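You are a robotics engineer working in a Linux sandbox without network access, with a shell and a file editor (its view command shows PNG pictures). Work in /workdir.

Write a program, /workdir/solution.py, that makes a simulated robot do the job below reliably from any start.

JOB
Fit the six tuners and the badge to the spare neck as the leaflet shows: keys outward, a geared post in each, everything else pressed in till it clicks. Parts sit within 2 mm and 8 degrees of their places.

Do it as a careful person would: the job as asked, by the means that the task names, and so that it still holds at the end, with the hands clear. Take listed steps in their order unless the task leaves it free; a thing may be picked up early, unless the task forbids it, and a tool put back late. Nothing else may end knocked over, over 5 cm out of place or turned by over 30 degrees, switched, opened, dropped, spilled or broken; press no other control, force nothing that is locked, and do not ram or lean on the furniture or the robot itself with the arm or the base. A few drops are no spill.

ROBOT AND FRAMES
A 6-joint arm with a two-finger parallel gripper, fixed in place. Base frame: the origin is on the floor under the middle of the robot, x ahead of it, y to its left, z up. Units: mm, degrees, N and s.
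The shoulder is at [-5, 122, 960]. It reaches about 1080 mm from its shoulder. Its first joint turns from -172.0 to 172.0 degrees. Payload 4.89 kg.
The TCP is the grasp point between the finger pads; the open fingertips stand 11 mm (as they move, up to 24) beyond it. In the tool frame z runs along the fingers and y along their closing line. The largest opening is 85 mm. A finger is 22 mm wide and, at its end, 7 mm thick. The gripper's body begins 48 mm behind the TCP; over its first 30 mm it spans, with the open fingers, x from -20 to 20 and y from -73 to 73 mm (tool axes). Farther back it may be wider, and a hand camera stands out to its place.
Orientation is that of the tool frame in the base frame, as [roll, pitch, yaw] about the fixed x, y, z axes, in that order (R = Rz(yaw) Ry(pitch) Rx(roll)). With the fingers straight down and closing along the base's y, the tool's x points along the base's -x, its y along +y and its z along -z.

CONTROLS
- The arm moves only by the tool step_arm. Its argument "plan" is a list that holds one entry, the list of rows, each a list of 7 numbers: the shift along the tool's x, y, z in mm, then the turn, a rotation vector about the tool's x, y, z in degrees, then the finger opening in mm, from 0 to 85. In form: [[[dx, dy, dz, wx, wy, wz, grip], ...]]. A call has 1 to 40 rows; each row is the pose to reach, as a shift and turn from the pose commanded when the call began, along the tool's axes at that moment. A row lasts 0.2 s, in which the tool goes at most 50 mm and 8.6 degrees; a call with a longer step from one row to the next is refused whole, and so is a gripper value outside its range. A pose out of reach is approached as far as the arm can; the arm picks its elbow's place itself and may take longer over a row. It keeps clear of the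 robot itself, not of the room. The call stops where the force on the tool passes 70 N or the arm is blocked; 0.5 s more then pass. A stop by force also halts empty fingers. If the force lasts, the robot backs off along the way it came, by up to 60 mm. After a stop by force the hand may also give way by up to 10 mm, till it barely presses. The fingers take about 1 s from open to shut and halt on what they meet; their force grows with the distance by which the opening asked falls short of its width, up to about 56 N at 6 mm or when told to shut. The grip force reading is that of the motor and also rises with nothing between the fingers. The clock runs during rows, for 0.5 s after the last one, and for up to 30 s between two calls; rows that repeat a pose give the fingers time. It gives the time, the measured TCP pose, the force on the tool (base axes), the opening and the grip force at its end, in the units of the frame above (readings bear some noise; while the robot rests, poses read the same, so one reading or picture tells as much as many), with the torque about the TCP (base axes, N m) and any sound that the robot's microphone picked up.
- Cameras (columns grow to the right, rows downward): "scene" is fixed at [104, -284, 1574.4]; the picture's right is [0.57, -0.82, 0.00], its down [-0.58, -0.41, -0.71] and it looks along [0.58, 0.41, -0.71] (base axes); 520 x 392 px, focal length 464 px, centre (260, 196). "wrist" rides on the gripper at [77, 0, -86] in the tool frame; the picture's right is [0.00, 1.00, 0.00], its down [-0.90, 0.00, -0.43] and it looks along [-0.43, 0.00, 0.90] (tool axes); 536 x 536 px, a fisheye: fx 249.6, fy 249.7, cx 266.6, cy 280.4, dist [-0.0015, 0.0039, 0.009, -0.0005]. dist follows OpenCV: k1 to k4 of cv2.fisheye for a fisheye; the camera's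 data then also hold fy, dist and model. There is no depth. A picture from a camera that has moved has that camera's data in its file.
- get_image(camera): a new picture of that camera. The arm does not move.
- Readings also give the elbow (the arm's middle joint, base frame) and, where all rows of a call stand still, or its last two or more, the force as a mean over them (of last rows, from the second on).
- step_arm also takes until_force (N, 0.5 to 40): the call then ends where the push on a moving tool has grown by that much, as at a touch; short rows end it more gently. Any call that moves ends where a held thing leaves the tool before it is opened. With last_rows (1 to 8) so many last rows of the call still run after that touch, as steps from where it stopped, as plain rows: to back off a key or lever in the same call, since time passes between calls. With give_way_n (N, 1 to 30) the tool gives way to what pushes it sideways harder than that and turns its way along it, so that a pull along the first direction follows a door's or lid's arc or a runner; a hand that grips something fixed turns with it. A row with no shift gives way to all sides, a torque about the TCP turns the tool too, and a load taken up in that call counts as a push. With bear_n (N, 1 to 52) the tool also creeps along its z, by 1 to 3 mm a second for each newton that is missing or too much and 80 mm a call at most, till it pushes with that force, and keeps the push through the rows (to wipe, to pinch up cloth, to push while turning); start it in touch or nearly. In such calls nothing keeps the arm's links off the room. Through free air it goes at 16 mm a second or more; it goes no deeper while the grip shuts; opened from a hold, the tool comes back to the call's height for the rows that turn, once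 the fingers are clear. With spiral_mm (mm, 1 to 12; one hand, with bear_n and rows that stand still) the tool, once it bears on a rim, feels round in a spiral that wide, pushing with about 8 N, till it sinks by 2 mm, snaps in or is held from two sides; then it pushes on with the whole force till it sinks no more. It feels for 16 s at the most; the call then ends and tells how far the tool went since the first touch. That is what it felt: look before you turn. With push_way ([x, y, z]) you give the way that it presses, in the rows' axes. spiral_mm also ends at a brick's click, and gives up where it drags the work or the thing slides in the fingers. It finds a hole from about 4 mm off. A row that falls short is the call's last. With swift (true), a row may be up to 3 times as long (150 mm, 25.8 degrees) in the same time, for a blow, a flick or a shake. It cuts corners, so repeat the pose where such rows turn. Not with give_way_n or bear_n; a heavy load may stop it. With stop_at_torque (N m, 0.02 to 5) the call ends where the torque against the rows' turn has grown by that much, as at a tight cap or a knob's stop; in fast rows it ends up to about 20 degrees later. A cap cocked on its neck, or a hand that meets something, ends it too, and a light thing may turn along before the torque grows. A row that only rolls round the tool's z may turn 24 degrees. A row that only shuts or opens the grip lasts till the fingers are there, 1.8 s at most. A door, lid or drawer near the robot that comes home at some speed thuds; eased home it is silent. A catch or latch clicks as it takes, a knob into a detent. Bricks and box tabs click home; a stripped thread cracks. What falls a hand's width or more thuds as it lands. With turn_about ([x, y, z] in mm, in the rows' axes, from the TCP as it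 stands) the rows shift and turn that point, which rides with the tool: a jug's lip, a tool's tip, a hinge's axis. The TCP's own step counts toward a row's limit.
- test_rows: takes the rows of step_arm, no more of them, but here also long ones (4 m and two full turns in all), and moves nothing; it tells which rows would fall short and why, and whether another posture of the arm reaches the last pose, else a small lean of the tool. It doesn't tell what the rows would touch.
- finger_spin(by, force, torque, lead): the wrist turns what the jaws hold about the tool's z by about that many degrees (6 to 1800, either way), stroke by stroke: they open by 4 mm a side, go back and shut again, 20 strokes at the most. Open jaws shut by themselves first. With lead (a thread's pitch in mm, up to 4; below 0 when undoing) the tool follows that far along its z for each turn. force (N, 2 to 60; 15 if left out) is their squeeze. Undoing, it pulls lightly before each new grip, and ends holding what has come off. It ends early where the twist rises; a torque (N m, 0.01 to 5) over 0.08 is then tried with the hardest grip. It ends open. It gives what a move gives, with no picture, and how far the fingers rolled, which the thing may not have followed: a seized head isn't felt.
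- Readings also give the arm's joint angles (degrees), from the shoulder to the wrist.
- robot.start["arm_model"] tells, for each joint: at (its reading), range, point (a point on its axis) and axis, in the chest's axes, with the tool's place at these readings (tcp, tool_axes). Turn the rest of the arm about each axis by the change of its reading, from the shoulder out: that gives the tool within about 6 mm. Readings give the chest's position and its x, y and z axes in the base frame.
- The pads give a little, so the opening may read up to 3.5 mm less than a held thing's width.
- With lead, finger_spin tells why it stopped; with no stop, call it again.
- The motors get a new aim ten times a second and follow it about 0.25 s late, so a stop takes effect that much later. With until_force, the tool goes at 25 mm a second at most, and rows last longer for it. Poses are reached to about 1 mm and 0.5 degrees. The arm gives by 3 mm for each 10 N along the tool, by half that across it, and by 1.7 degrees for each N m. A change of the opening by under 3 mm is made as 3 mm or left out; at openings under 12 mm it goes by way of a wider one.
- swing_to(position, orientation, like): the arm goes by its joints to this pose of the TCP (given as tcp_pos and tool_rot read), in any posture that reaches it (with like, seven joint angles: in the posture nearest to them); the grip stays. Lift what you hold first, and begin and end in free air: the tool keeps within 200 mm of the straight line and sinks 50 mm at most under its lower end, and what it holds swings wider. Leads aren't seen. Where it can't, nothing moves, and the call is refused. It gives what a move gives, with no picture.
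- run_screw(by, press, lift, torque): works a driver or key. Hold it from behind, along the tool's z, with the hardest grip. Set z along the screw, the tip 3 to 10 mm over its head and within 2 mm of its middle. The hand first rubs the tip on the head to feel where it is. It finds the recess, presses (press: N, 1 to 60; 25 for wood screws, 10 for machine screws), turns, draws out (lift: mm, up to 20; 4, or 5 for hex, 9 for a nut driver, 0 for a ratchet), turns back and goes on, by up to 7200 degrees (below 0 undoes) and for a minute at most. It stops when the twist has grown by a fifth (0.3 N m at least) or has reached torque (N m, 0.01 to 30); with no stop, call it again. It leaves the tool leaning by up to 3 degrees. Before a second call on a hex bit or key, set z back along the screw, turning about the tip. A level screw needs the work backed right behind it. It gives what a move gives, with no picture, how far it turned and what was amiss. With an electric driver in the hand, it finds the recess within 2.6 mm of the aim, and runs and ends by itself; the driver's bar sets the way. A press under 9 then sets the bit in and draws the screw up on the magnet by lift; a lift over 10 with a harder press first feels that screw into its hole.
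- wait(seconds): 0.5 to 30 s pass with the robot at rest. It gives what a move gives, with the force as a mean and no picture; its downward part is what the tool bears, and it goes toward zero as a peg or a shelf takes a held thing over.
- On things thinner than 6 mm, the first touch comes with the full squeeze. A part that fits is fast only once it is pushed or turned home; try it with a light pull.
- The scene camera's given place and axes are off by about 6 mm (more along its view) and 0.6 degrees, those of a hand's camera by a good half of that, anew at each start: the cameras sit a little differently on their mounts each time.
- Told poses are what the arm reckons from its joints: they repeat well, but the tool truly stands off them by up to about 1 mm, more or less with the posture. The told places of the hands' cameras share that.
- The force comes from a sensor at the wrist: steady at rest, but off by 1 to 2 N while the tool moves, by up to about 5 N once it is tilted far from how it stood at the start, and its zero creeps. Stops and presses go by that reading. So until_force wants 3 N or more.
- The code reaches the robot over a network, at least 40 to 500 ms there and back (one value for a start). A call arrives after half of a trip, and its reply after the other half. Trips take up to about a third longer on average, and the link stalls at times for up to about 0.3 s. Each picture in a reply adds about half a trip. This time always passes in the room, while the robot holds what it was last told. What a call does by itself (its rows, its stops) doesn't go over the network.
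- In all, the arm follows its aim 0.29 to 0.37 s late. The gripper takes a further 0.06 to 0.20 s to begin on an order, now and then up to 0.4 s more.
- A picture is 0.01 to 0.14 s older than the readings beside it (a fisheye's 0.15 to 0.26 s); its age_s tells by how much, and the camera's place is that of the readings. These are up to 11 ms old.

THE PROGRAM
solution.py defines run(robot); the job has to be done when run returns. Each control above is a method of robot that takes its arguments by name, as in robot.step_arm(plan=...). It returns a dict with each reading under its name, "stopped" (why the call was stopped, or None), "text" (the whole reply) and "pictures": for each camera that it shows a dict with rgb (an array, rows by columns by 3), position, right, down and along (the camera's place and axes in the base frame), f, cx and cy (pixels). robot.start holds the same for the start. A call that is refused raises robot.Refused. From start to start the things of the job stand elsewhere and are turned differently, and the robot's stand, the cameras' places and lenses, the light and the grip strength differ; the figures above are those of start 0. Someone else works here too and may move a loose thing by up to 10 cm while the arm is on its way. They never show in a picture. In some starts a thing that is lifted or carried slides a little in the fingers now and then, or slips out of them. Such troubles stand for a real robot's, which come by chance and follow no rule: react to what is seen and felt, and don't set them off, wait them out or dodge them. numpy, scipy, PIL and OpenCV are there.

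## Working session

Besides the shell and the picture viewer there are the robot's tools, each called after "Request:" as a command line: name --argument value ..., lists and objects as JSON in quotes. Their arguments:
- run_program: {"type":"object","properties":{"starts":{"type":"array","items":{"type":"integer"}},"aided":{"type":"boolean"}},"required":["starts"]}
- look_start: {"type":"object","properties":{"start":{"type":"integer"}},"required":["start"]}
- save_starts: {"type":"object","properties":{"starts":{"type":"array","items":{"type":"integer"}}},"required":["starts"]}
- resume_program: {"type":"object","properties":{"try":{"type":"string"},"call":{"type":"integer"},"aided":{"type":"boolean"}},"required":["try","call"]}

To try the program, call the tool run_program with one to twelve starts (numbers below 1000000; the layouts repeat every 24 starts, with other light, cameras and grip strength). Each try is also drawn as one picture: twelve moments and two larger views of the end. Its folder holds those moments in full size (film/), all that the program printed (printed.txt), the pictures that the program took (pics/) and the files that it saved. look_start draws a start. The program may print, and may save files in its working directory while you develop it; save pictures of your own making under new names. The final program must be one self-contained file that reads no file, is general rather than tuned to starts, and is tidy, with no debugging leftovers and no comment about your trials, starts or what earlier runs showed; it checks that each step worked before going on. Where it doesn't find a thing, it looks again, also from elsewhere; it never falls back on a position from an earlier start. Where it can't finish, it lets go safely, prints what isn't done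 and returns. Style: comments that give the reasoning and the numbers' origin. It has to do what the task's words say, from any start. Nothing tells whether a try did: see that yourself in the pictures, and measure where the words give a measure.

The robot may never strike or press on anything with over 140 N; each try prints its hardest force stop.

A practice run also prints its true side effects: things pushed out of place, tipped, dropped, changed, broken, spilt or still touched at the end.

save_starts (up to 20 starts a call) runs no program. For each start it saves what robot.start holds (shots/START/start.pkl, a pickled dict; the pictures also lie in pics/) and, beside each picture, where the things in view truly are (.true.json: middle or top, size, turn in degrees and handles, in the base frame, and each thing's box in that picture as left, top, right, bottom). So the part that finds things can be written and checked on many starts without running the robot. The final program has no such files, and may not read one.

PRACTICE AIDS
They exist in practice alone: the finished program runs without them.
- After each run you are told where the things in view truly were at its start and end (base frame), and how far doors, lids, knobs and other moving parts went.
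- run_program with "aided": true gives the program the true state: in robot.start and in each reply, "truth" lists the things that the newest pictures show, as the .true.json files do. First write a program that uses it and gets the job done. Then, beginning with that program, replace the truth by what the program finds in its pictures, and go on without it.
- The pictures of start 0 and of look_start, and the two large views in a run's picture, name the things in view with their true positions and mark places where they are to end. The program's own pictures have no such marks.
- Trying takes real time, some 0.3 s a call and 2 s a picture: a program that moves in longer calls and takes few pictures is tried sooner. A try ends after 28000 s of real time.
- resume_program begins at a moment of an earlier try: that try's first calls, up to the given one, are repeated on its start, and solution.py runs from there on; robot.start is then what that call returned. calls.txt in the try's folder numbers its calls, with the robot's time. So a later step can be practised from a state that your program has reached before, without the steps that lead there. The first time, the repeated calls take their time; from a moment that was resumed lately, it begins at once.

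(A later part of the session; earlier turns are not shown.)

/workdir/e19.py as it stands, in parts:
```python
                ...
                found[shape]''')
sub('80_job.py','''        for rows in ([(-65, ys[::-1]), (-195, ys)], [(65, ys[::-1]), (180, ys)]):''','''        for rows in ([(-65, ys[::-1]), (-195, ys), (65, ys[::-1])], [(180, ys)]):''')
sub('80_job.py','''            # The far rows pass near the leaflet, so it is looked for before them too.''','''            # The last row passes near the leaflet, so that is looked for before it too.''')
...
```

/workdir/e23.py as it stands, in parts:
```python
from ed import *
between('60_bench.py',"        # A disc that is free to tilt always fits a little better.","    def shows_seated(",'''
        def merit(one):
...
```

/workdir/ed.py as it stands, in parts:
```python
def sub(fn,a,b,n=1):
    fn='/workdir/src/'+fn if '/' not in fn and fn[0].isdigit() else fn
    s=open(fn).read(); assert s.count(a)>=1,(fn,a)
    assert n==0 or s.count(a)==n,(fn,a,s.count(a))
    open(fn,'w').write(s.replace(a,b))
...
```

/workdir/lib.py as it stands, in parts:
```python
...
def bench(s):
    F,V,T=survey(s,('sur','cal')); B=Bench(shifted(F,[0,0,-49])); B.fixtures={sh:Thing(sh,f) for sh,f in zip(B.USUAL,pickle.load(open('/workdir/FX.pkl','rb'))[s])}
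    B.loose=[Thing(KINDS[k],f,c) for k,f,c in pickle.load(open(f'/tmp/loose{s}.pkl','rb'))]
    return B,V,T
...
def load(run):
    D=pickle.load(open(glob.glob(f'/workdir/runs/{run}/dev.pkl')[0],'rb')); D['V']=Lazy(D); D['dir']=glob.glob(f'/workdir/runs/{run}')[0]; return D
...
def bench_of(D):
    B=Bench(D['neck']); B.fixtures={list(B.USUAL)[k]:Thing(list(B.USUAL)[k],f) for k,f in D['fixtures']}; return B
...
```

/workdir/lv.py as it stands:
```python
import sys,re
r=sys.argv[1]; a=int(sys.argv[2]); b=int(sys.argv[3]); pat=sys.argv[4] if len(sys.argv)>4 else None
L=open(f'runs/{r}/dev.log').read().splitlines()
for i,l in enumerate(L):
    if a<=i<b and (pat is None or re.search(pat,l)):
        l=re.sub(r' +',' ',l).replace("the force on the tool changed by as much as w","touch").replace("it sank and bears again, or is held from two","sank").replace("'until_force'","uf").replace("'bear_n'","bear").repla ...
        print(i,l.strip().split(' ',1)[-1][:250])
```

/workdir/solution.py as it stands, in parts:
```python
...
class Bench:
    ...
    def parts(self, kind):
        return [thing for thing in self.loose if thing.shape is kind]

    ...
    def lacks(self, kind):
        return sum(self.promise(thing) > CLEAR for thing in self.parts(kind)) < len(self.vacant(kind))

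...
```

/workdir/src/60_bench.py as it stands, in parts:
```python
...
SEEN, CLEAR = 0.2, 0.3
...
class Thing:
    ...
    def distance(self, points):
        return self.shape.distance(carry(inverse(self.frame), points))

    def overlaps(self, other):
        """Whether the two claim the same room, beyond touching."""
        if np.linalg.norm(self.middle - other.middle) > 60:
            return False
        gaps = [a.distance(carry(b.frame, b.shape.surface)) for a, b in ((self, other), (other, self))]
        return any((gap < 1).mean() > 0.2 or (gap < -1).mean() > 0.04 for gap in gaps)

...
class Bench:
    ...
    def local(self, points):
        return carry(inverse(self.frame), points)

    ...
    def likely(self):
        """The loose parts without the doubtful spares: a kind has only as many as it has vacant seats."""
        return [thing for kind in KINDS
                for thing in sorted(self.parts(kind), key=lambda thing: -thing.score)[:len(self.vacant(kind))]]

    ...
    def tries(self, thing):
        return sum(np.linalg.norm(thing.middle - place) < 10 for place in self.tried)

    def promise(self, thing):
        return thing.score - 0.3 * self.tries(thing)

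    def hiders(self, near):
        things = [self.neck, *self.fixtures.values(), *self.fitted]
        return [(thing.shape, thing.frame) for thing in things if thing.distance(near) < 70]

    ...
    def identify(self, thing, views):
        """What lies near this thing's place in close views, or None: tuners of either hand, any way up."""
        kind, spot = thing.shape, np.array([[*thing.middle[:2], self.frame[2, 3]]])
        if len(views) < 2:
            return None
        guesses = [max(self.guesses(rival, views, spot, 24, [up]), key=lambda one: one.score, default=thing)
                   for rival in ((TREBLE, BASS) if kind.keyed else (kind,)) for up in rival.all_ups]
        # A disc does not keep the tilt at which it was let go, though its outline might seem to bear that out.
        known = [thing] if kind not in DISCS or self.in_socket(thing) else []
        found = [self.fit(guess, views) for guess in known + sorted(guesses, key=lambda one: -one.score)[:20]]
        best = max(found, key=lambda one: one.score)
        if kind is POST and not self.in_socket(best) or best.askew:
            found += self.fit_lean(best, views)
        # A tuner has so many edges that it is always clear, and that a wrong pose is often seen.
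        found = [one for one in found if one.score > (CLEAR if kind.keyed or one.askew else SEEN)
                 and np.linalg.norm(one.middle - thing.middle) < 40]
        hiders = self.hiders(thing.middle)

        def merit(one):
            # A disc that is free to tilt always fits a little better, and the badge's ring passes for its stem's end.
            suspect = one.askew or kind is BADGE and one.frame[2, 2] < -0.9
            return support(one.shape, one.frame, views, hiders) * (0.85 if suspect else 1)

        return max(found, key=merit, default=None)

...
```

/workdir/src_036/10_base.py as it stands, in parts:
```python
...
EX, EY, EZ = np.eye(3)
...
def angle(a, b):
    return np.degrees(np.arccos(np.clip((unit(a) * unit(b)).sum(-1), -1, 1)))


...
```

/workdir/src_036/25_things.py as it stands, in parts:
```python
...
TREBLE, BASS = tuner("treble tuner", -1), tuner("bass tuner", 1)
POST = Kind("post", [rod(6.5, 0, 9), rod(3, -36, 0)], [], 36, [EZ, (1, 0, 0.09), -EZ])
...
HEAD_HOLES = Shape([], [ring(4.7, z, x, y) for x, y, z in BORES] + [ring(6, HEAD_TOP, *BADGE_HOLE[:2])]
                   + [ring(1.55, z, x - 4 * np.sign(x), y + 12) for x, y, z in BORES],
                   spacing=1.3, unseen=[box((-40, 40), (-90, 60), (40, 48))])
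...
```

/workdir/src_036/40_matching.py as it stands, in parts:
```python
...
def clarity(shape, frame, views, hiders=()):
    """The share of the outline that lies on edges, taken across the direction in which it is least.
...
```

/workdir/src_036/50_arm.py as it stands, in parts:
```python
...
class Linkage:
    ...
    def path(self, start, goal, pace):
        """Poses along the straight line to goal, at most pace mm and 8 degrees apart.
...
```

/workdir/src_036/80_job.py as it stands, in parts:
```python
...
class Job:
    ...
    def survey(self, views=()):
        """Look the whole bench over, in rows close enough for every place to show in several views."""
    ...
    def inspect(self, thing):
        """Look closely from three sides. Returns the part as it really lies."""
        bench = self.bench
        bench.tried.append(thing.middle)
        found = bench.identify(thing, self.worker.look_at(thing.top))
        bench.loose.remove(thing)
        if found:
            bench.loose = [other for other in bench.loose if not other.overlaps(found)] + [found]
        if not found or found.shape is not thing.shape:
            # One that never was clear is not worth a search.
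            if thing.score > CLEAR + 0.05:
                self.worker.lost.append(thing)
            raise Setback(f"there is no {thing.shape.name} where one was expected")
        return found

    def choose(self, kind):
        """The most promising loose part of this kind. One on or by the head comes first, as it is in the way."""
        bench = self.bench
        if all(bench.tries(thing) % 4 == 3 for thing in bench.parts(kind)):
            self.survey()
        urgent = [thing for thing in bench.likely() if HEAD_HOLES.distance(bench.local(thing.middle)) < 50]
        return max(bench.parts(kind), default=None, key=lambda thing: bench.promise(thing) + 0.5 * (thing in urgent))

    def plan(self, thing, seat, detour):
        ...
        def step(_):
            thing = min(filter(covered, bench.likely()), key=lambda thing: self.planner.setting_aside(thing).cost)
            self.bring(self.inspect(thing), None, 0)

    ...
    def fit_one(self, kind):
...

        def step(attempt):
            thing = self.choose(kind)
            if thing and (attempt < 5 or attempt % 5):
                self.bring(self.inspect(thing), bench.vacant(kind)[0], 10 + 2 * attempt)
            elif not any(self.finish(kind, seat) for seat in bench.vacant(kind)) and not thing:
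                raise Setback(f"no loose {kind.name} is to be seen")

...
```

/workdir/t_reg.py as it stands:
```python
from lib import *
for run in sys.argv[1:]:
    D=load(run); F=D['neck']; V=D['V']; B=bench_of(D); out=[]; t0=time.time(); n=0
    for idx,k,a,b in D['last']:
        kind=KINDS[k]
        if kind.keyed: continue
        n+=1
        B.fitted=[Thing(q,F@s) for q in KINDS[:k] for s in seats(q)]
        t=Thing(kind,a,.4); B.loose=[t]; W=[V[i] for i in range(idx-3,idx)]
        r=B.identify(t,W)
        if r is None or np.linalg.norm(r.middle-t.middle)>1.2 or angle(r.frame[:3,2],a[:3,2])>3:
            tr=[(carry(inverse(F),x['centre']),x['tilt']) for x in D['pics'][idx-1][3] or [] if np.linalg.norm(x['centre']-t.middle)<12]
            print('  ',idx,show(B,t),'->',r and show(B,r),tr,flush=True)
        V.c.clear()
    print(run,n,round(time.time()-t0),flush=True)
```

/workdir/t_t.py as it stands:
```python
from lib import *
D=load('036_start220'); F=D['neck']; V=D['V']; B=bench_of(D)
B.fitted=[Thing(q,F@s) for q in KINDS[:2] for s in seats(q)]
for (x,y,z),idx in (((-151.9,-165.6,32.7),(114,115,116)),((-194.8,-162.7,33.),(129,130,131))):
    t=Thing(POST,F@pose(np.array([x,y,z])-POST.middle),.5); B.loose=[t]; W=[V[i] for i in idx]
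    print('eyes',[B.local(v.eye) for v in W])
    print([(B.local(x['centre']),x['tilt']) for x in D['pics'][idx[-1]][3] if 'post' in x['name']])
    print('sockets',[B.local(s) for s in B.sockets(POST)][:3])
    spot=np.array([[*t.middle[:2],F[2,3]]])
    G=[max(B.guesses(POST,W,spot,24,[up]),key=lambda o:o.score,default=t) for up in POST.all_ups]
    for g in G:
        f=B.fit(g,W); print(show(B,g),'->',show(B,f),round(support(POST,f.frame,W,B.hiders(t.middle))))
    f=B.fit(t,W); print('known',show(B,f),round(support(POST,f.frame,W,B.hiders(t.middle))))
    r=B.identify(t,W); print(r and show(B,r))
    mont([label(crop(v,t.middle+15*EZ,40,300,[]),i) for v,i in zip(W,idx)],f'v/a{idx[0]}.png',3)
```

View /workdir/v/a.png

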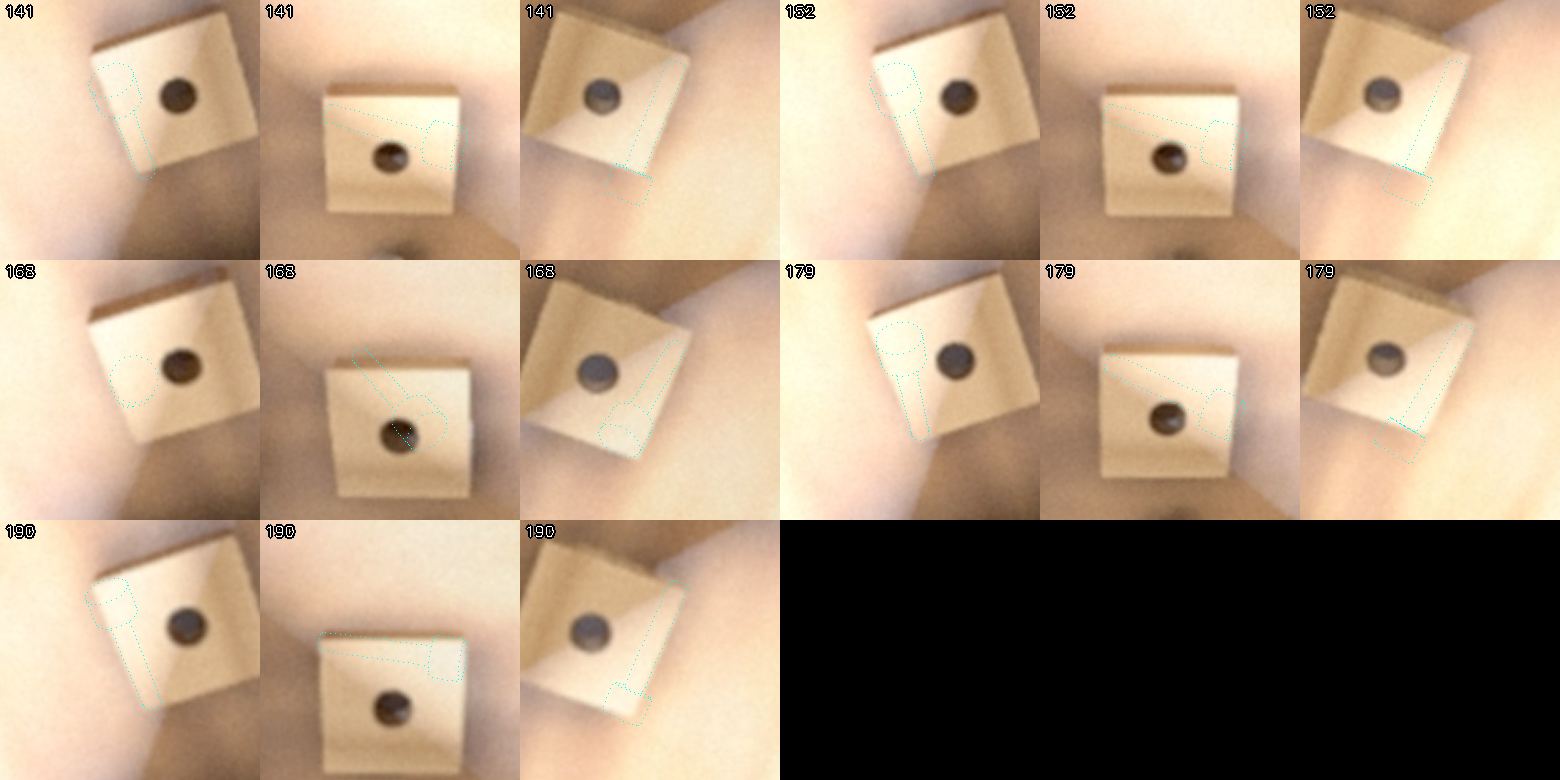

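```bash
cd /workdir; export OMP_NUM_THREADS=1 OPENBLAS_NUM_THREADS=1; nproc; cat > t_v.py <<'E'
from lib import *
import os
out=[]
for run in sorted(glob.glob('runs/0[23][0-9]_*')):
    if not os.path.exists(run+'/dev.pkl') or int(run[5:8])<25: continue
    try: D=load(run[5:])
    except Exception: continue
    if not D['last'] or D['pics'][0][3] is None: continue
    F=D['neck']; V=D['V']; B=bench_of(D)
    for idx,k,a,b in D['last']:
        if k!=2 or idx<3: continue
        t=Thing(POST,a); W=[V[i] for i in range(idx-3,idx)]
        tr=[x for i in range(idx-3,idx+1) for x in D['pics'][i][3] or [] if 'post' in x['name'] and np.linalg.norm(x['centre']-t.middle)<7]
        H=B.hiders(t.middle); c=sorted(clarity(POST,a,[w],H) for w in W)
        out.append((bool(tr),round(angle(a[:3,2],EZ)),round(clarity(POST,a,W,H),2),*np.round(c,2),run[5:],idx))
        V.c.clear()
T=[o for o in out if o[0]]; G=[o for o in out if not o[0]]
print(len(T),len(G))
print('true, lowest min'); [print(*o) for o in sorted(T,key=lambda o:o[3])[:14]]
print('true, not upright'); [print(*o) for o in T if o[1]>15]
print('ghost'); [print(*o) for o in G]
E
timeout 560 python t_v.py
```

```text
1Traceback (most recent call last):
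  File "/workdir/t_v.py", line 8, in <module>
    if not D['last'] or D['pics'][0][3] is None: continue
           ~^^^^^^^^
KeyError: 'last'
```

```bash
cd /workdir; export OMP_NUM_THREADS=1 OPENBLAS_NUM_THREADS=1; sed -i "s/if not D\['last'\]/if not D.get('last')/" t_v.py; timeout 560 python t_v.py
```

```text
254 10
true, lowest min
True 0 0.23 0.06 0.11 0.3 036_start233 106
True 0 0.26 0.11 0.11 0.21 036_start233 97
True 0 0.36 0.16 0.36 0.38 036_start226 104
True 0 0.24 0.17 0.18 0.24 036_start220 132
True 1 0.44 0.2 0.41 0.44 036_start219 115
True 1 0.38 0.21 0.33 0.47 031_start206 103
True 1 0.45 0.21 0.48 0.52 031_start214 106
True 0 0.32 0.21 0.25 0.33 036_start223 114
True 1 0.34 0.22 0.36 0.52 029_start99 79
True 179 0.36 0.22 0.44 0.45 031_start207 112
True 0 0.34 0.22 0.4 0.42 031_start214 100
True 0 0.34 0.22 0.31 0.37 036_start233 133
True 0 0.41 0.23 0.4 0.4 030_start201 90
True 1 0.4 0.24 0.49 0.51 031_start206 91
true, not upright
True 85 0.55 0.45 0.47 0.56 029_start99 107
True 86 0.45 0.31 0.44 0.51 029_start99 111
True 86 0.59 0.41 0.51 0.59 031_start207 72
True 85 0.49 0.42 0.46 0.5 031_start207 88
True 179 0.36 0.22 0.44 0.45 031_start207 112
True 85 0.6 0.48 0.56 0.63 031_start207 116
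True 85 0.61 0.48 0.55 0.68 031_start207 120
True 85 0.57 0.46 0.53 0.62 031_start207 137
True 16 0.51 0.36 0.42 0.49 031_start216 87
True 86 0.47 0.39 0.45 0.48 036_start219 104
ghost
False 2 0.36 0.14 0.16 0.55 030_start202 79
False 65 0.28 0.12 0.21 0.43 036_start220 141
False 64 0.36 0.14 0.23 0.51 036_start220 152
False 38 0.23 0.07 0.24 0.31 036_start220 168
False 61 0.34 0.18 0.27 0.31 036_start220 179
False 75 0.26 0.06 0.31 0.35 036_start220 190
False 103 0.33 0.23 0.26 0.31 036_start233 121
False 82 0.22 0.13 0.16 0.27 036_start233 139
False 78 0.23 0.14 0.23 0.25 036_start233 149
False 81 0.37 0.14 0.25 0.42 036_start233 160
```

```bash
cd /workdir; export OMP_NUM_THREADS=1 OPENBLAS_NUM_THREADS=1; cat > e24.py <<'E'
from ed import *
sub('60_bench.py','''        guesses = [max(self.guesses(rival, views, spot, 24, [up]), key=lambda one: one.score, default=thing)
                   for rival in ((TREBLE, BASS) if kind.keyed else (kind,)) for up in rival.all_ups]
''','''
        def near(one):
            return np.linalg.norm(one.middle - thing.middle) < 38  # the next socket is 43 mm away or more

        guesses = [max(filter(near, self.guesses(rival, views, spot, 24, [up])), key=lambda one: one.score,
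                       default=thing)
                   for rival in ((TREBLE, BASS) if kind.keyed else (kind,)) for up in rival.all_ups]
''')
sub('60_bench.py','''        found = [one for one in found if one.score > (CLEAR if kind.keyed or one.askew else SEEN)
                 and np.linalg.norm(one.middle - thing.middle) < 40]
''','''        found = [one for one in found if near(one) and one.score > (CLEAR if kind.keyed or one.askew else SEEN)]
''')
sub('60_bench.py','''        return thing.score - 0.3 * self.tries(thing)
''','''        """Going by this shares out the tries in proportion to how clear the parts are."""
        return SEEN + (thing.score - SEEN) / (1 + self.tries(thing))
''')
sub('80_job.py','''        urgent = [thing for thing in bench.likely() if HEAD_HOLES.distance(bench.local(thing.middle)) < 50]
''','''        urgent = [thing for thing in bench.likely()
                  if HEAD_HOLES.distance(bench.local(thing.middle)) < 50 and bench.tries(thing) < 2]
''')
sub('80_job.py','''        if found:
            bench.loose = [other for other in bench.loose if not other.overlaps(found)] + [found]
''','''        if found:
            bench.loose = [other for other in bench.loose if not other.overlaps(found)] + [found]
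            if not bench.tries(found):
                bench.tried.append(found.middle)
''')
E
python e24.py; python t_t.py | grep -v -- '->' | cut -c1-150; python t_reg.py 036_start233 036_start220 031_start207 031_start216
```

```text
eyes [array([ 60.9, -25.6, 207.8]), array([-125.1,  -97.3,  215.1]), array([-225.2, -163.9,  214.8])]
[(array([-257.3, -205.5,   22.1]), 0), (array([22. , 44.2, 41.1]), 0), (array([-152.2, -165.7,   26.1]), 0), (array([-195.2, -163.6,   26.1]), 0), (ar
sockets [array([-195.4, -162.5,   40.2]), array([-152.6, -165.8,   40.2]), array([-109.7, -169.2,   40.2])]
known <post [-150.6 -165.3   32.7] tilt 0 key 90 s0.32> 24
<post [-151.6 -166.7   26.6] tilt 0 key 90 s0.46>
eyes [array([-168.2,  -94.6,  214.2]), array([-268. , -161.2,  214.4]), array([-170.6, -231.2,  215.5])]
[(array([-22.1, -43.8,  41.1]), 0), (array([22. , 44.2, 41.1]), 0), (array([-152.2, -165.7,   26.1]), 0), (array([22. ,  0.2, 41.1]), 0), (array([-195
sockets [array([-195.4, -162.5,   40.2]), array([-152.6, -165.8,   40.2]), array([-109.7, -169.2,   40.2])]
known <post [-195.1 -164.4   32.8] tilt 0 key 90 s0.24> 23
<post [-194.6 -163.7   26.9] tilt 0 key 90 s0.38>
   36 <post [-60.7 -55.   22.8] tilt 1 key 90 s0.40> -> None [(array([-60.9, -54.9,  22.2]), 0)]
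   97 <post [-130.2 -177.7   32.2] tilt 0 key -0 s0.40> -> <post [-130.3 -177.5   27.1] tilt 0 key 90 s0.42> [(array([-130.1, -177.8,   26.2]), 0)]
   106 <post [-174.7 -177.8   32.7] tilt 0 key 15 s0.40> -> <post [-173.6 -177.8   27. ] tilt 0 key 90 s0.41> [(array([-174.1, -177.7,   26.2]), 0)]
   121 <post [-173.9  -52.1   12.7] tilt 103 key 1 s0.40> -> None []
   139 <post [-163.5  -85.5   14.5] tilt 82 key 90 s0.40> -> <post [-171.8  -60.2   23.6] tilt 58 key -8 s0.21> []
036_start233 21 39
   37 <post [61.9 -8.2 22.7] tilt 1 key 90 s0.40> -> <post [63.1 -4.1 12.9] tilt 53 key 159 s0.22> [(array([62. , -7.9, 22.1]), 0)]
   132 <post [-195.  -164.4   32.9] tilt 0 key 15 s0.40> -> <post [-194.6 -163.7   26.9] tilt 0 key 90 s0.38> [(array([-195.2, -163.6,   26.1]), 0)]
   190 <post [-174.3  -61.2   14.5] tilt 75 key -3 s0.40> -> <post [-173.7  -60.6   17.3] tilt 78 key -2 s0.31> []
036_start220 21 44
031_start207 18 33
031_start216 13 22
```

```bash
cd /workdir; cat > e25.py <<'E'
from ed import *
sub('80_job.py','''        if all(bench.tries(thing) % 4 == 3 for thing in bench.parts(kind)):
            self.survey()
''','')
sub('80_job.py','''        def step(attempt):
            thing = self.choose(kind)
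            if thing and''','''        def step(attempt):
            # When tries keep failing, the part may lie somewhere else altogether, or have fallen into its seat.
            if not bench.parts(kind) or attempt % 4 == 3 and bench.lacks(kind):
                self.survey()
            thing = self.choose(kind)
            if thing and''')
E
python e25.py; cat src/*.py dev.py > solution.py; python -c "import ast;ast.parse(open('solution.py').read())"; awk 'length>120' src/*.py; rm -rf src_037; cp -r src src_037
```

```text
(no output)
```

Request:
run_program --starts '[220,233,244,257,241,247]' --aided true

```text
start 220: the program ran to its end; ended at 1587 s after 566 calls; force stops 0; side effects: none; picture: runs/037_start220/film.png
truly, at the start (base frame, mm): geared post middle [508.0, -6.0, 762.0], turned -66.0 degrees; geared post middle [557.0, 136.0, 762.0], turned 82.0 degrees; geared post middle [715.0, 155.0, 762.0], turned -82.0 degrees; geared post middle [826.0, 301.0, 762.0], turned -29.0 degrees; geared post middle [851.0, 145.0, 762.0], turned -150.0 degrees; treble tuner middle [629.0, 522.0, 762.0], turned -94.0 degrees; treble tuner middle [620.0, 372.0, 762.0], turned -94.0 degrees; treble tuner middle [614.0, 272.0, 762.0], turned -94.0 degrees; bass tuner middle [592.0, 474.0, 762.0], turned -94.0 degrees; bass tuner middle [667.0, 636.0, 752.0], turned 161.0 degrees; bass tuner middle [691.0, 260.0, 752.0], turned 168.0 degrees; tuner cap middle [566.0, -15.0, 763.0], turned -94.0 degrees; tuner cap middle [608.0, -18.0, 763.0], turned -94.0 degrees; tuner cap middle [651.0, -22.0, 763.0], turned -94.0 degrees; tuner cap middle [694.0, -25.0, 763.0], turned -94.0 degrees; tuner cap middle [737.0, -28.0, 763.0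], turned -94.0 degrees
truly, at the end (base frame, mm): treble tuner middle [804.0, 152.0, 792.0], turned -90.0 degrees; treble tuner middle [804.0, 196.0, 792.0], turned -91.0 degrees; treble tuner middle [804.0, 241.0, 792.0], turned -89.0 degrees; bass tuner middle [726.0, 240.0, 792.0], turned -89.0 degrees; bass tuner middle [726.0, 196.0, 792.0], turned -88.0 degrees; bass tuner middle [726.0, 153.0, 792.0], turned -91.0 degrees; tuner cap middle [787.0, 200.0, 803.0], turned -91.0 degrees; tuner cap middle [787.0, 156.0, 803.0], turned -117.0 degrees; tuner cap middle [743.0, 244.0, 803.0], turned -121.0 degrees; tuner cap middle [787.0, 244.0, 803.0], turned -117.0 degrees; tuner cap middle [743.0, 156.0, 803.0], turned -140.0 degrees; tuner cap middle [743.0, 200.0, 803.0], turned -148.0 degrees; pearl badge middle [765.0, 117.0, 789.0], turned 126.0 degrees; badge holder middle [610.0, 140.0, 747.0], turned -90.0 degrees; gear holder middle [673.0, 2.0, 760.0], turned -95.0 degrees; leaflet middle [994.0, 256.0, 873.0], turned -93.0 degrees
All parts are fitted.

start 233: the program ran to its end; ended at 1523 s after 549 calls; force stops 0; side effects: none; picture: runs/037_start233/film.png
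truly, at the start (base frame, mm): geared post middle [570.0, 179.0, 762.0], turned -123.0 degrees; geared post middle [594.0, 299.0, 762.0], turned 59.0 degrees; geared post middle [714.0, 346.0, 762.0], turned 145.0 degrees; geared post middle [612.0, 192.0, 762.0], turned -6.0 degrees; geared post middle [535.0, 133.0, 762.0], turned -162.0 degrees; geared post middle [704.0, 245.0, 762.0], turned 85.0 degrees; treble tuner middle [697.0, 615.0, 752.0], turned -52.0 degrees; treble tuner middle [596.0, 473.0, 762.0], turned -86.0 degrees; treble tuner middle [604.0, 373.0, 762.0], turned -86.0 degrees; bass tuner middle [555.0, 570.0, 762.0], turned -86.0 degrees; bass tuner middle [653.0, 762.0, 752.0], turned -123.0 degrees; bass tuner middle [703.0, 490.0, 750.0], turned -92.0 degrees; tuner cap middle [592.0, 69.0, 763.0], turned -89.0 degrees; tuner cap middle [635.0, 70.0, 763.0], turned -89.0 degrees; tuner cap middle [678.0, 70.0, 763.0], turned -89.0 degrees; tuner cap middle [721.0, 71.0, 763.0], turned -89.0 degrees
truly, at the end (base frame, mm): treble tuner middle [804.0, 296.0, 792.0], turned -91.0 degrees; treble tuner middle [804.0, 252.0, 792.0], turned -91.0 degrees; treble tuner middle [804.0, 340.0, 792.0], turned -90.0 degrees; bass tuner middle [726.0, 341.0, 792.0], turned -90.0 degrees; bass tuner middle [726.0, 296.0, 792.0], turned -88.0 degrees; bass tuner middle [726.0, 252.0, 792.0], turned -88.0 degrees; tuner cap middle [787.0, 300.0, 803.0], turned -106.0 degrees; tuner cap middle [743.0, 256.0, 803.0], turned -134.0 degrees; tuner cap middle [743.0, 344.0, 803.0], turned -121.0 degrees; tuner cap middle [787.0, 344.0, 803.0], turned -44.0 degrees; tuner cap middle [787.0, 256.0, 803.0], turned -119.0 degrees; tuner cap middle [743.0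, 300.0, 803.0], turned -122.0 degrees; pearl badge middle [765.0, 217.0, 789.0], turned 64.0 degrees; badge holder middle [610.0, 240.0, 747.0], turned -90.0 degrees; gear holder middle [699.0, 94.0, 760.0], turned -89.0 degrees; tuner holder middle [577.0, 500.0, 750.0], turned -86.0 degrees
All parts are fitted.

start 244: the program ran to its end; ended at 1609 s after 559 calls; force stops 0; side effects: none; picture: runs/037_start244/film.png
truly, at the start (base frame, mm): geared post middle [508.0, -6.0, 762.0], turned -66.0 degrees; geared post middle [557.0, 136.0, 762.0], turned 82.0 degrees; geared post middle [715.0, 155.0, 762.0], turned -82.0 degrees; geared post middle [826.0, 301.0, 762.0], turned -29.0 degrees; geared post middle [827.0, 192.0, 762.0], turned -10.0 degrees; geared post middle [851.0, 145.0, 762.0], turned -150.0 degrees; treble tuner middle [629.0, 522.0, 762.0], turned -94.0 degrees; treble tuner middle [620.0, 372.0, 762.0], turned -94.0 degrees; treble tuner middle [614.0, 272.0, 762.0], turned -94.0 degrees; bass tuner middle [592.0, 474.0, 762.0], turned -94.0 degrees; bass tuner middle [667.0, 636.0, 752.0], turned 161.0 degrees; bass tuner middle [691.0, 260.0, 752.0], turned 168.0 degrees; tuner cap middle [566.0, -15.0, 763.0], turned -94.0 degrees; tuner cap middle [608.0, -18.0, 763.0], turned -94.0 degrees; tuner cap middle [651.0, -22.0, 763.0], turned -94.0 degrees; tuner cap middle [694.0, -25.0, 763.0], turned -94.0 degrees
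truly, at the end (base frame, mm): treble tuner middle [804.0, 152.0, 792.0], turned -91.0 degrees; treble tuner middle [804.0, 196.0, 792.0], turned -91.0 degrees; treble tuner middle [804.0, 241.0, 792.0], turned -90.0 degrees; bass tuner middle [726.0, 240.0, 792.0], turned -89.0 degrees; bass tuner middle [726.0, 196.0, 792.0], turned -90.0 degrees; bass tuner middle [726.0, 152.0, 792.0], turned -88.0 degrees; tuner cap middle [787.0, 156.0, 803.0], turned -94.0 degrees; tuner cap middle [743.0, 156.0, 803.0], turned -123.0 degrees; tuner cap middle [787.0, 244.0, 803.0], turned -112.0 degrees; tuner cap middle [787.0, 200.0, 803.0], turned -112.0 degrees; tuner cap middle [743.0, 200.0, 803.0], turned -125.0 degrees; tuner cap middle [743.0, 244.0, 803.0], turned -122.0 degrees; pearl badge middle [765.0, 117.0, 789.0], turned 126.0 degrees; badge holder middle [610.0, 140.0, 747.0], turned -90.0 degrees; gear holder middle [675.0, 1.0, 760.0], turned -94.0 degrees; leaflet middle [994.0, 256.0, 873.0], turned -93.0 degrees
All parts are fitted.

start 257: the program ran to its end; ended at 1780 s after 596 calls; force stops 0; side effects: none; picture: runs/037_start257/film.png
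truly, at the start (base frame, mm): geared post middle [570.0, 179.0, 762.0], turned -123.0 degrees; geared post middle [594.0, 299.0, 762.0], turned 59.0 degrees; geared post middle [714.0, 346.0, 762.0], turned 145.0 degrees; geared post middle [612.0, 192.0, 762.0], turned -6.0 degrees; geared post middle [535.0, 133.0, 762.0], turned -162.0 degrees; geared post middle [704.0, 245.0, 762.0], turned 85.0 degrees; treble tuner middle [697.0, 615.0, 752.0], turned -52.0 degrees; treble tuner middle [596.0, 473.0, 762.0], turned -86.0 degrees; treble tuner middle [604.0, 373.0, 762.0], turned -86.0 degrees; bass tuner middle [555.0, 570.0, 762.0], turned -86.0 degrees; bass tuner middle [653.0, 762.0, 752.0], turned -123.0 degrees; bass tuner middle [703.0, 490.0, 750.0], turned -92.0 degrees; tuner cap middle [592.0, 69.0, 763.0], turned -89.0 degrees; tuner cap middle [635.0, 70.0, 763.0], turned -89.0 degrees; tuner cap middle [678.0, 70.0, 763.0], turned -89.0 degrees; tuner cap middle [721.0, 71.0, 763.0], turned -89.0 degrees
truly, at the end (base frame, mm): treble tuner middle [804.0, 297.0, 792.0], turned -90.0 degrees; treble tuner middle [804.0, 253.0, 792.0], turned -89.0 degrees; treble tuner middle [804.0, 341.0, 792.0], turned -90.0 degrees; bass tuner middle [726.0, 341.0, 792.0], turned -90.0 degrees; bass tuner middle [726.0, 297.0, 792.0], turned -90.0 degrees; bass tuner middle [726.0, 252.0, 792.0], turned -88.0 degrees; tuner cap middle [743.0, 344.0, 803.0], turned -120.0 degrees; tuner cap middle [787.0, 300.0, 803.0], turned -120.0 degrees; tuner cap middle [743.0, 300.0, 803.0], turned -120.0 degrees; tuner cap middle [787.0, 256.0, 803.0], turned -120.0 degrees; tuner cap middle [743.0, 256.0, 803.0], turned -120.0 degrees; tuner cap middle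 [787.0, 344.0, 803.0], turned -119.0 degrees; pearl badge middle [765.0, 217.0, 789.0], turned 64.0 degrees; badge holder middle [610.0, 240.0, 747.0], turned -90.0 degrees; gear holder middle [699.0, 95.0, 760.0], turned -89.0 degrees; tuner holder middle [577.0, 500.0, 750.0], turned -86.0 degrees
Setback: the bass tuner is not in its seat.
All parts are fitted.

start 241: the program ran to its end; ended at 1625 s after 590 calls; force stops 0; side effects: none; picture: runs/037_start241/film.png
truly, at the start (base frame, mm): geared post middle [553.0, 138.0, 762.0], turned 73.0 degrees; geared post middle [475.0, 118.0, 762.0], turned 153.0 degrees; geared post middle [613.0, 191.0, 762.0], turned 156.0 degrees; geared post middle [636.0, 263.0, 762.0], turned -114.0 degrees; geared post middle [664.0, 175.0, 762.0], turned -77.0 degrees; geared post middle [791.0, 298.0, 762.0], turned -113.0 degrees; treble tuner middle [608.0, 651.0, 750.0], turned 90.0 degrees; treble tuner middle [660.0, 364.0, 749.0], turned -99.0 degrees; treble tuner middle [466.0, 399.0, 750.0], turned -174.0 degrees; bass tuner middle [607.0, 722.0, 752.0], turned 130.0 degrees; bass tuner middle [665.0, 547.0, 750.0], turned 77.0 degrees; bass tuner middle [665.0, 458.0, 752.0], turned 39.0 degrees; tuner cap middle [555.0, 5.0, 763.0], turned -92.0 degrees; tuner cap middle [598.0, 3.0, 763.0], turned -92.0 degrees; tuner cap middle [641.0, 1.0, 763.0], turned -92.0 degrees; tuner cap middle [684.0, 0.0, 763.0], turned -92.0 degrees
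truly, at the end (base frame, mm): treble tuner middle [754.0, 247.0, 792.0], turned -89.0 degrees; treble tuner middle [754.0, 203.0, 792.0], turned -90.0 degrees; treble tuner middle [754.0, 290.0, 792.0], turned -91.0 degrees; bass tuner middle [676.0, 246.0, 792.0], turned -89.0 degrees; bass tuner middle [676.0, 203.0, 792.0], turned -90.0 degrees; bass tuner middle [676.0, 291.0, 792.0], turned -90.0 degrees; tuner cap middle [693.0, 206.0, 803.0], turned -108.0 degrees; tuner cap middle [737.0, 294.0, 803.0], turned -107.0 degrees; tuner cap middle [737.0, 206.0, 803.0], turned -107.0 degrees; tuner cap middle [737.0, 250.0, 803.0], turned -107.0 degrees; tuner cap middle [693.0, 294.0, 803.0], turned -106.0 degrees; tuner cap middle [693.0, 250.0, 803.0], turned -137.0 degrees; pearl badge middle [715.0, 167.0, 789.0], turned 167.0 degrees; badge holder middle [560.0, 190.0, 747.0], turned -90.0 degrees; gear holder middle [664.0, 25.0, 760.0], turned -92.0 degrees; tuner holder middle [560.0, 450.0, 750.0], turned -90.0 degrees
Setback: the post is not in the fingers as it should be.
Setback: the post is not in the fingers as it should be.
All parts are fitted.

start 247: the program ran to its end; ended at 4326 s after 1675 calls; force stops 0; side effects: none; picture: runs/037_start247/film.png
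truly, at the start (base frame, mm): geared post middle [600.0, 251.0, 762.0], turned 172.0 degrees; geared post middle [662.0, 242.0, 762.0], turned -122.0 degrees; geared post middle [955.0, 412.0, 762.0], turned 99.0 degrees; geared post middle [824.0, 446.0, 762.0], turned 133.0 degrees; geared post middle [828.0, 189.0, 762.0], turned 145.0 degrees; geared post middle [522.0, 226.0, 762.0], turned -178.0 degrees; treble tuner middle [721.0, 461.0, 752.0], turned 10.0 degrees; treble tuner middle [522.0, 326.0, 750.0], turned -10.0 degrees; treble tuner middle [674.0, 199.0, 752.0], turned 121.0 degrees; bass tuner middle [703.0, 592.0, 750.0], turned -14.0 degrees; bass tuner middle [593.0, 472.0, 762.0], turned -90.0 degrees; bass tuner middle [593.0, 372.0, 762.0], turned -90.0 degrees; tuner cap middle [609.0, 17.0, 763.0], turned -91.0 degrees; tuner cap middle [652.0, 17.0, 763.0], turned -91.0 degrees; tuner cap middle [695.0, 16.0, 763.0], turned -91.0 degrees; tuner cap middle [738.0, 16.0, 763.0], turned -91.0 degrees
truly, at the end (base frame, mm): treble tuner middle [804.0, 246.0, 792.0], turned -90.0 degrees; treble tuner middle [804.0, 202.0, 792.0], turned -91.0 degrees; treble tuner middle [804.0, 290.0, 792.0], turned -92.0 degrees; bass tuner middle [726.0, 202.0, 792.0], turned -89.0 degrees; bass tuner middle [726.0, 246.0, 792.0], turned -90.0 degrees; bass tuner middle [726.0, 290.0, 792.0], turned -89.0 degrees; tuner cap middle [743.0, 294.0, 803.0], turned -121.0 degrees; tuner cap middle [787.0, 250.0, 803.0], turned -106.0 degrees; tuner cap middle [743.0, 206.0, 803.0], turned -136.0 degrees; tuner cap middle [743.0, 250.0, 803.0], turned -120.0 degrees; tuner cap middle [787.0, 294.0, 803.0], turned -107.0 degrees; tuner cap middle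 [787.0, 206.0, 803.0], turned -106.0 degrees; pearl badge middle [733.0, 257.0, 747.0], turned 170.0 degrees; badge holder middle [610.0, 190.0, 747.0], turned -90.0 degrees; gear holder middle [717.0, 40.0, 760.0], turned -91.0 degrees; tuner holder middle [610.0, 450.0, 750.0], turned -90.0 degrees
Setback: the badge is not in the fingers as it should be.
Setback: the treble tuner is not in the fingers as it should be.
Setback: the badge is not in the fingers as it should be.
Setback: there is no room to grip the badge.
Setback: there is no room to grip the badge.
Setback: there is no room to grip the badge.
Setback: there is no room to grip the badge.
Setback: there is no room to grip the badge.
Setback: there is no room to grip the badge.
Setback: there is no room to grip the badge.
Setback: there is no room to grip the badge.
Setback: there is no badge where one was expected.
Setback: no loose badge is to be seen.
Setback: there is no room to grip the badge.
Setback: there is no room to grip the badge.
Setback: there is no badge where one was expected.
Setback: no loose badge is to be seen.
Setback: there is no room to grip the badge.
Setback: no loose badge is to be seen.
Setback: no loose badge is to be seen.
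Setback: there is no room to grip the badge.
Setback: there is no room to grip the badge.
Setback: there is no badge where one was expected.
Setback: no loose badge is to be seen.
Setback: there is no room to grip the badge.
Setback: there is no badge where one was expected.
Setback: no loose badge is to be seen.
Setback: there is no room to grip the badge.
Stopping: a badge could not be fitted. Not fitted: 1 x badge.
```

```bash
cd /workdir; python lv.py 037_start247 0 32 | cut -c1-260; echo ...; python lv.py 037_start247 0 2000 'badge|<ba ' | cut -c1-220 | head -70
```

```text
0 neck [765.1 249.9 740.] -0.0874579755886628 mount [71.9 -1.5 -84.2]
1 >survey [9]
2 found <tr [-243. 75.6 9.4] tilt 22 key 82 s0.58> <tr [-44.2 211.3 11.5] tilt 47 key 91 s0.58> <tr [-90.6 -51.3 11.6] tilt 46 key -158 s0.54>
3 found <ba [-62. 342.4 9.9] tilt 21 key -107 s0.63> <ba [-172. 221.5 21.9] tilt 3 key -180 s0.63> <ba [-172. 121.5 21.8] tilt 3 key -180 s0.57>
4 found <po [-243.1 -24.6 22.8] tilt 1 key 90 s0.56> <po [59. 196.1 22.5] tilt 1 key 90 s0.50> <po [-164.7 1.4 22.5] tilt 0 key 90 s0.50> <po [62.8 -60.3 22.1] tilt 1 key 90 s0.48> <po [190.2 161.9 23.5] tilt 0 key 90 s0.44> <po [-102.6 -8.4 22.4] tilt
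5 found <ca [58.7 -235.5 22.] tilt 0 key 90 s0.65> <ca [-112.7 -233.3 22.5] tilt 0 key 90 s0.62> <ca [16. -235. 22.4] tilt 0 key 90 s0.60> <ca [-69.8 -233.9 22.2] tilt 0 key 90 s0.59> <ca [-27. -234.5 22.5] tilt 0 key 90 s0.56> <ca [-155.8 -233.1 22.2]
6 found <ba [-61.7 28.5 5.9] tilt 0 key 90 s0.76>
7 >clear_head
8 <inspect <post [63. -60.9 22.7] tilt 1 key 90 s0.42>
9 take <plan 5.4 w13 tilt 1> -> <post [-155.3 -180.5 32.5] tilt 0 key 15 s0.00>
10 lastlook pic40 s0.36 moved [-0.3 -0. -0.] [-0. -0. 0.]
11 regard pic41 moved [-0.1 0. 0.2] [0. -0.3 0.5] lean 0 truth-est [0.1 -0.6 -0.1] tilt 1 vs 0
12 <let_go <post [-154.5 -180.7 32.3] tilt 0 key 15 s0.42>
13 <inspect <badge [-62.2 28.2 6.] tilt 0 key 90 s0.70>
14 take <plan 10.8 w22 tilt 10> -> <badge [-145. 439.6 7.2] tilt 8 key 0 s0.00>
15 lastlook pic45 s0.68 moved [0.2 0.3 0.] [-0. 0. -0.]
16 send#108 t234.0 {} @[-86.7 136. 109.4] off [57.9 -303.5 -0.2] tilt 8 F [0.4, -0.6, 0.1] w 0.0 the held thing left the tool; the commanded p
17 !bring ('the badge is not in the fingers as it should be')
18 <let_go <badge [-84.3 136.2 85.1] tilt 4 key 68 s0.70>
19 >search_for <badge [-84.3 136.2 85.1] tilt 4 key 68 s0.70>
20 <fixtures_stand True
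21 found <ba [-79.4 64.3 6.4] tilt 180 key 90 s0.67> {'thorough': True}
22 <inspect <treble [-90.7 -51.6 11.3] tilt 48 key -159 s0.48>
23 take <plan 12.9 w18 tilt 12> -> <treble [-150.7 455.9 14.3] tilt 16 key 146 s0.00>
24 lastlook pic56 s0.41 moved [-0.1 0.5 -0.] [-0. -0. -0.8]
25 <let_go <treble [-150.7 455.6 14.6] tilt 16 key 146 s0.48>
26 >fit_one treble
27 <inspect <treble [-243.2 75.4 9.5] tilt 23 key 82 s0.59>
28 take <plan 6.7 w18 tilt 23> -> <treble [38.9 -47.5 51.5] tilt 0 key 0 s0.00>
29 lastlook pic60 s0.45 moved [0.1 0. -0.] [0. -0. 1.]
30 regard pic61 moved [-0.5 0.1 0.6] [0. 1. 1.7] lean 1 truth-est [0.9 -0.1 -0.6] tilt 2 vs 1
31 send#161 t412.1 {uf: 5} @[21.1 -38. 81.4] off [-0.4 -0.1 1.9] tilt 1 F [-0.4, -0.2, -0.3] w 17.6 touch
...
3 found <ba [-62. 342.4 9.9] tilt 21 key -107 s0.63> <ba [-172. 221.5 21.9] tilt 3 key -180 s0.63> <ba [-172. 121.5 21.8] tilt 3 key -180 s0.57>
6 found <ba [-61.7 28.5 5.9] tilt 0 key 90 s0.76>
13 <inspect <badge [-62.2 28.2 6.] tilt 0 key 90 s0.70>
14 take <plan 10.8 w22 tilt 10> -> <badge [-145. 439.6 7.2] tilt 8 key 0 s0.00>
17 !bring ('the badge is not in the fingers as it should be')
18 <let_go <badge [-84.3 136.2 85.1] tilt 4 key 68 s0.70>
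19 >search_for <badge [-84.3 136.2 85.1] tilt 4 key 68 s0.70>
21 found <ba [-79.4 64.3 6.4] tilt 180 key 90 s0.67> {'thorough': True}
187 >fit_one badge
188 <inspect <badge [-79.4 64.4 6.7] tilt 180 key 90 s0.64>
189 take <plan 61.2 w12 tilt 48> -> <badge [-97.1 -130.9 12.3] tilt 106 key 141 s0.00>
193 !bring ('the badge is not in the fingers as it should be')
194 <let_go <badge [-79.9 40.3 82.5] tilt 171 key 91 s0.64>
195 >search_for <badge [-79.9 40.3 82.5] tilt 171 key 91 s0.64>
197 found <ba [-32.5 6.5 8.3] tilt 52 key 121 s0.43> {'thorough': True}
198 <inspect <badge [-31.7 6.5 7.3] tilt 180 key 90 s0.54>
199 !bring ('there is no room to grip the badge')
200 <inspect <badge [-31.8 6.4 7.7] tilt 180 key 90 s0.57>
201 !bring ('there is no room to grip the badge')
202 <inspect <badge [-32. 6.2 7.6] tilt 180 key 90 s0.61>
203 !bring ('there is no room to grip the badge')
204 <inspect <badge [-32. 6.5 7.8] tilt 180 key 90 s0.59>
205 !bring ('there is no room to grip the badge')
207 <inspect <badge [-31.7 6.4 7.] tilt 180 key 90 s0.59>
208 !bring ('there is no room to grip the badge')
210 found <ba [-35.6 2.8 6.6] tilt 0 key 90 s0.41>
211 found <ba [-35.6 2.8 6.6] tilt 0 key 90 s0.41> {'thorough': True}
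212 <inspect <badge [-32.4 7.1 6.6] tilt 0 key 90 s0.44>
213 !bring ('there is no room to grip the badge')
214 <inspect <badge [-32. 6.3 7.] tilt 180 key 90 s0.59>
215 !bring ('there is no room to grip the badge')
216 <inspect <badge [-31.9 6.4 7.5] tilt 180 key 90 s0.58>
217 !bring ('there is no room to grip the badge')
221 found <ba [-198.6 -296. 11.3] tilt 90 key -74 s0.24> {'thorough': True}
222 !inspect ('there is no badge where one was expected')
228 found <ba [-34.9 4.8 5.9] tilt 0 key 90 s0.41>
229 found <ba [-34.9 4.8 5.9] tilt 0 key 90 s0.41> {'thorough': True}
230 <inspect <badge [-32.3 6.2 6.4] tilt 0 key 90 s0.37>
231 !bring ('there is no room to grip the badge')
232 <inspect <badge [-31.9 6.4 7.1] tilt 180 key 90 s0.57>
233 !bring ('there is no room to grip the badge')
236 found <ba [-200.5 -294.6 10.9] tilt 90 key -87 s0.29> {'thorough': True}
238 !inspect ('there is no badge where one was expected')
244 found <ba [-34. 5.4 5.7] tilt 0 key 90 s0.39>
245 found <ba [-34. 5.4 5.7] tilt 0 key 90 s0.39> {'thorough': True}
246 <inspect <badge [-31.9 6.5 7.3] tilt 180 key 90 s0.62>
247 !bring ('there is no room to grip the badge')
257 found <ba [-35.2 3.1 6.5] tilt 0 key 90 s0.42>
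258 found <ba [-35.2 3.1 6.5] tilt 0 key 90 s0.42> {'thorough': True}
259 <inspect <badge [-35. 4.7 6.4] tilt 0 key 90 s0.37>
260 !bring ('there is no room to grip the badge')
261 <inspect <badge [-36.7 5.2 6.4] tilt 0 key 90 s0.27>
262 !bring ('there is no room to grip the badge')
265 found <ba [-200.3 -295.7 11.] tilt 90 key -88 s0.27> {'thorough': True}
266 !inspect ('there is no badge where one was expected')
272 found <ba [-34.7 5.6 5.8] tilt 0 key 90 s0.38>
273 found <ba [-34.7 5.6 5.8] tilt 0 key 90 s0.38> {'thorough': True}
275 <inspect <badge [-36. 6. 5.7] tilt 0 key 90 s0.25>
276 !bring ('there is no room to grip the badge')
278 found <ba [-141.9 -292.7 5.8] tilt 0 key 90 s0.21>
279 found <ba [-141.9 -292.7 5.8] tilt 0 key 90 s0.21> {'thorough': True}
280 !inspect ('there is no badge where one was expected')
286 found <ba [-35.5 3.2 6.5] tilt 0 key 90 s0.39>
287 found <ba [-35.5 3.2 6.5] tilt 0 key 90 s0.39> {'thorough': True}
288 <inspect <badge [-32.7 7. 6.4] tilt 0 key 90 s0.48>
289 !bring ('there is no room to grip the badge')
290 !fit_one ('a badge could not be fitted')
```

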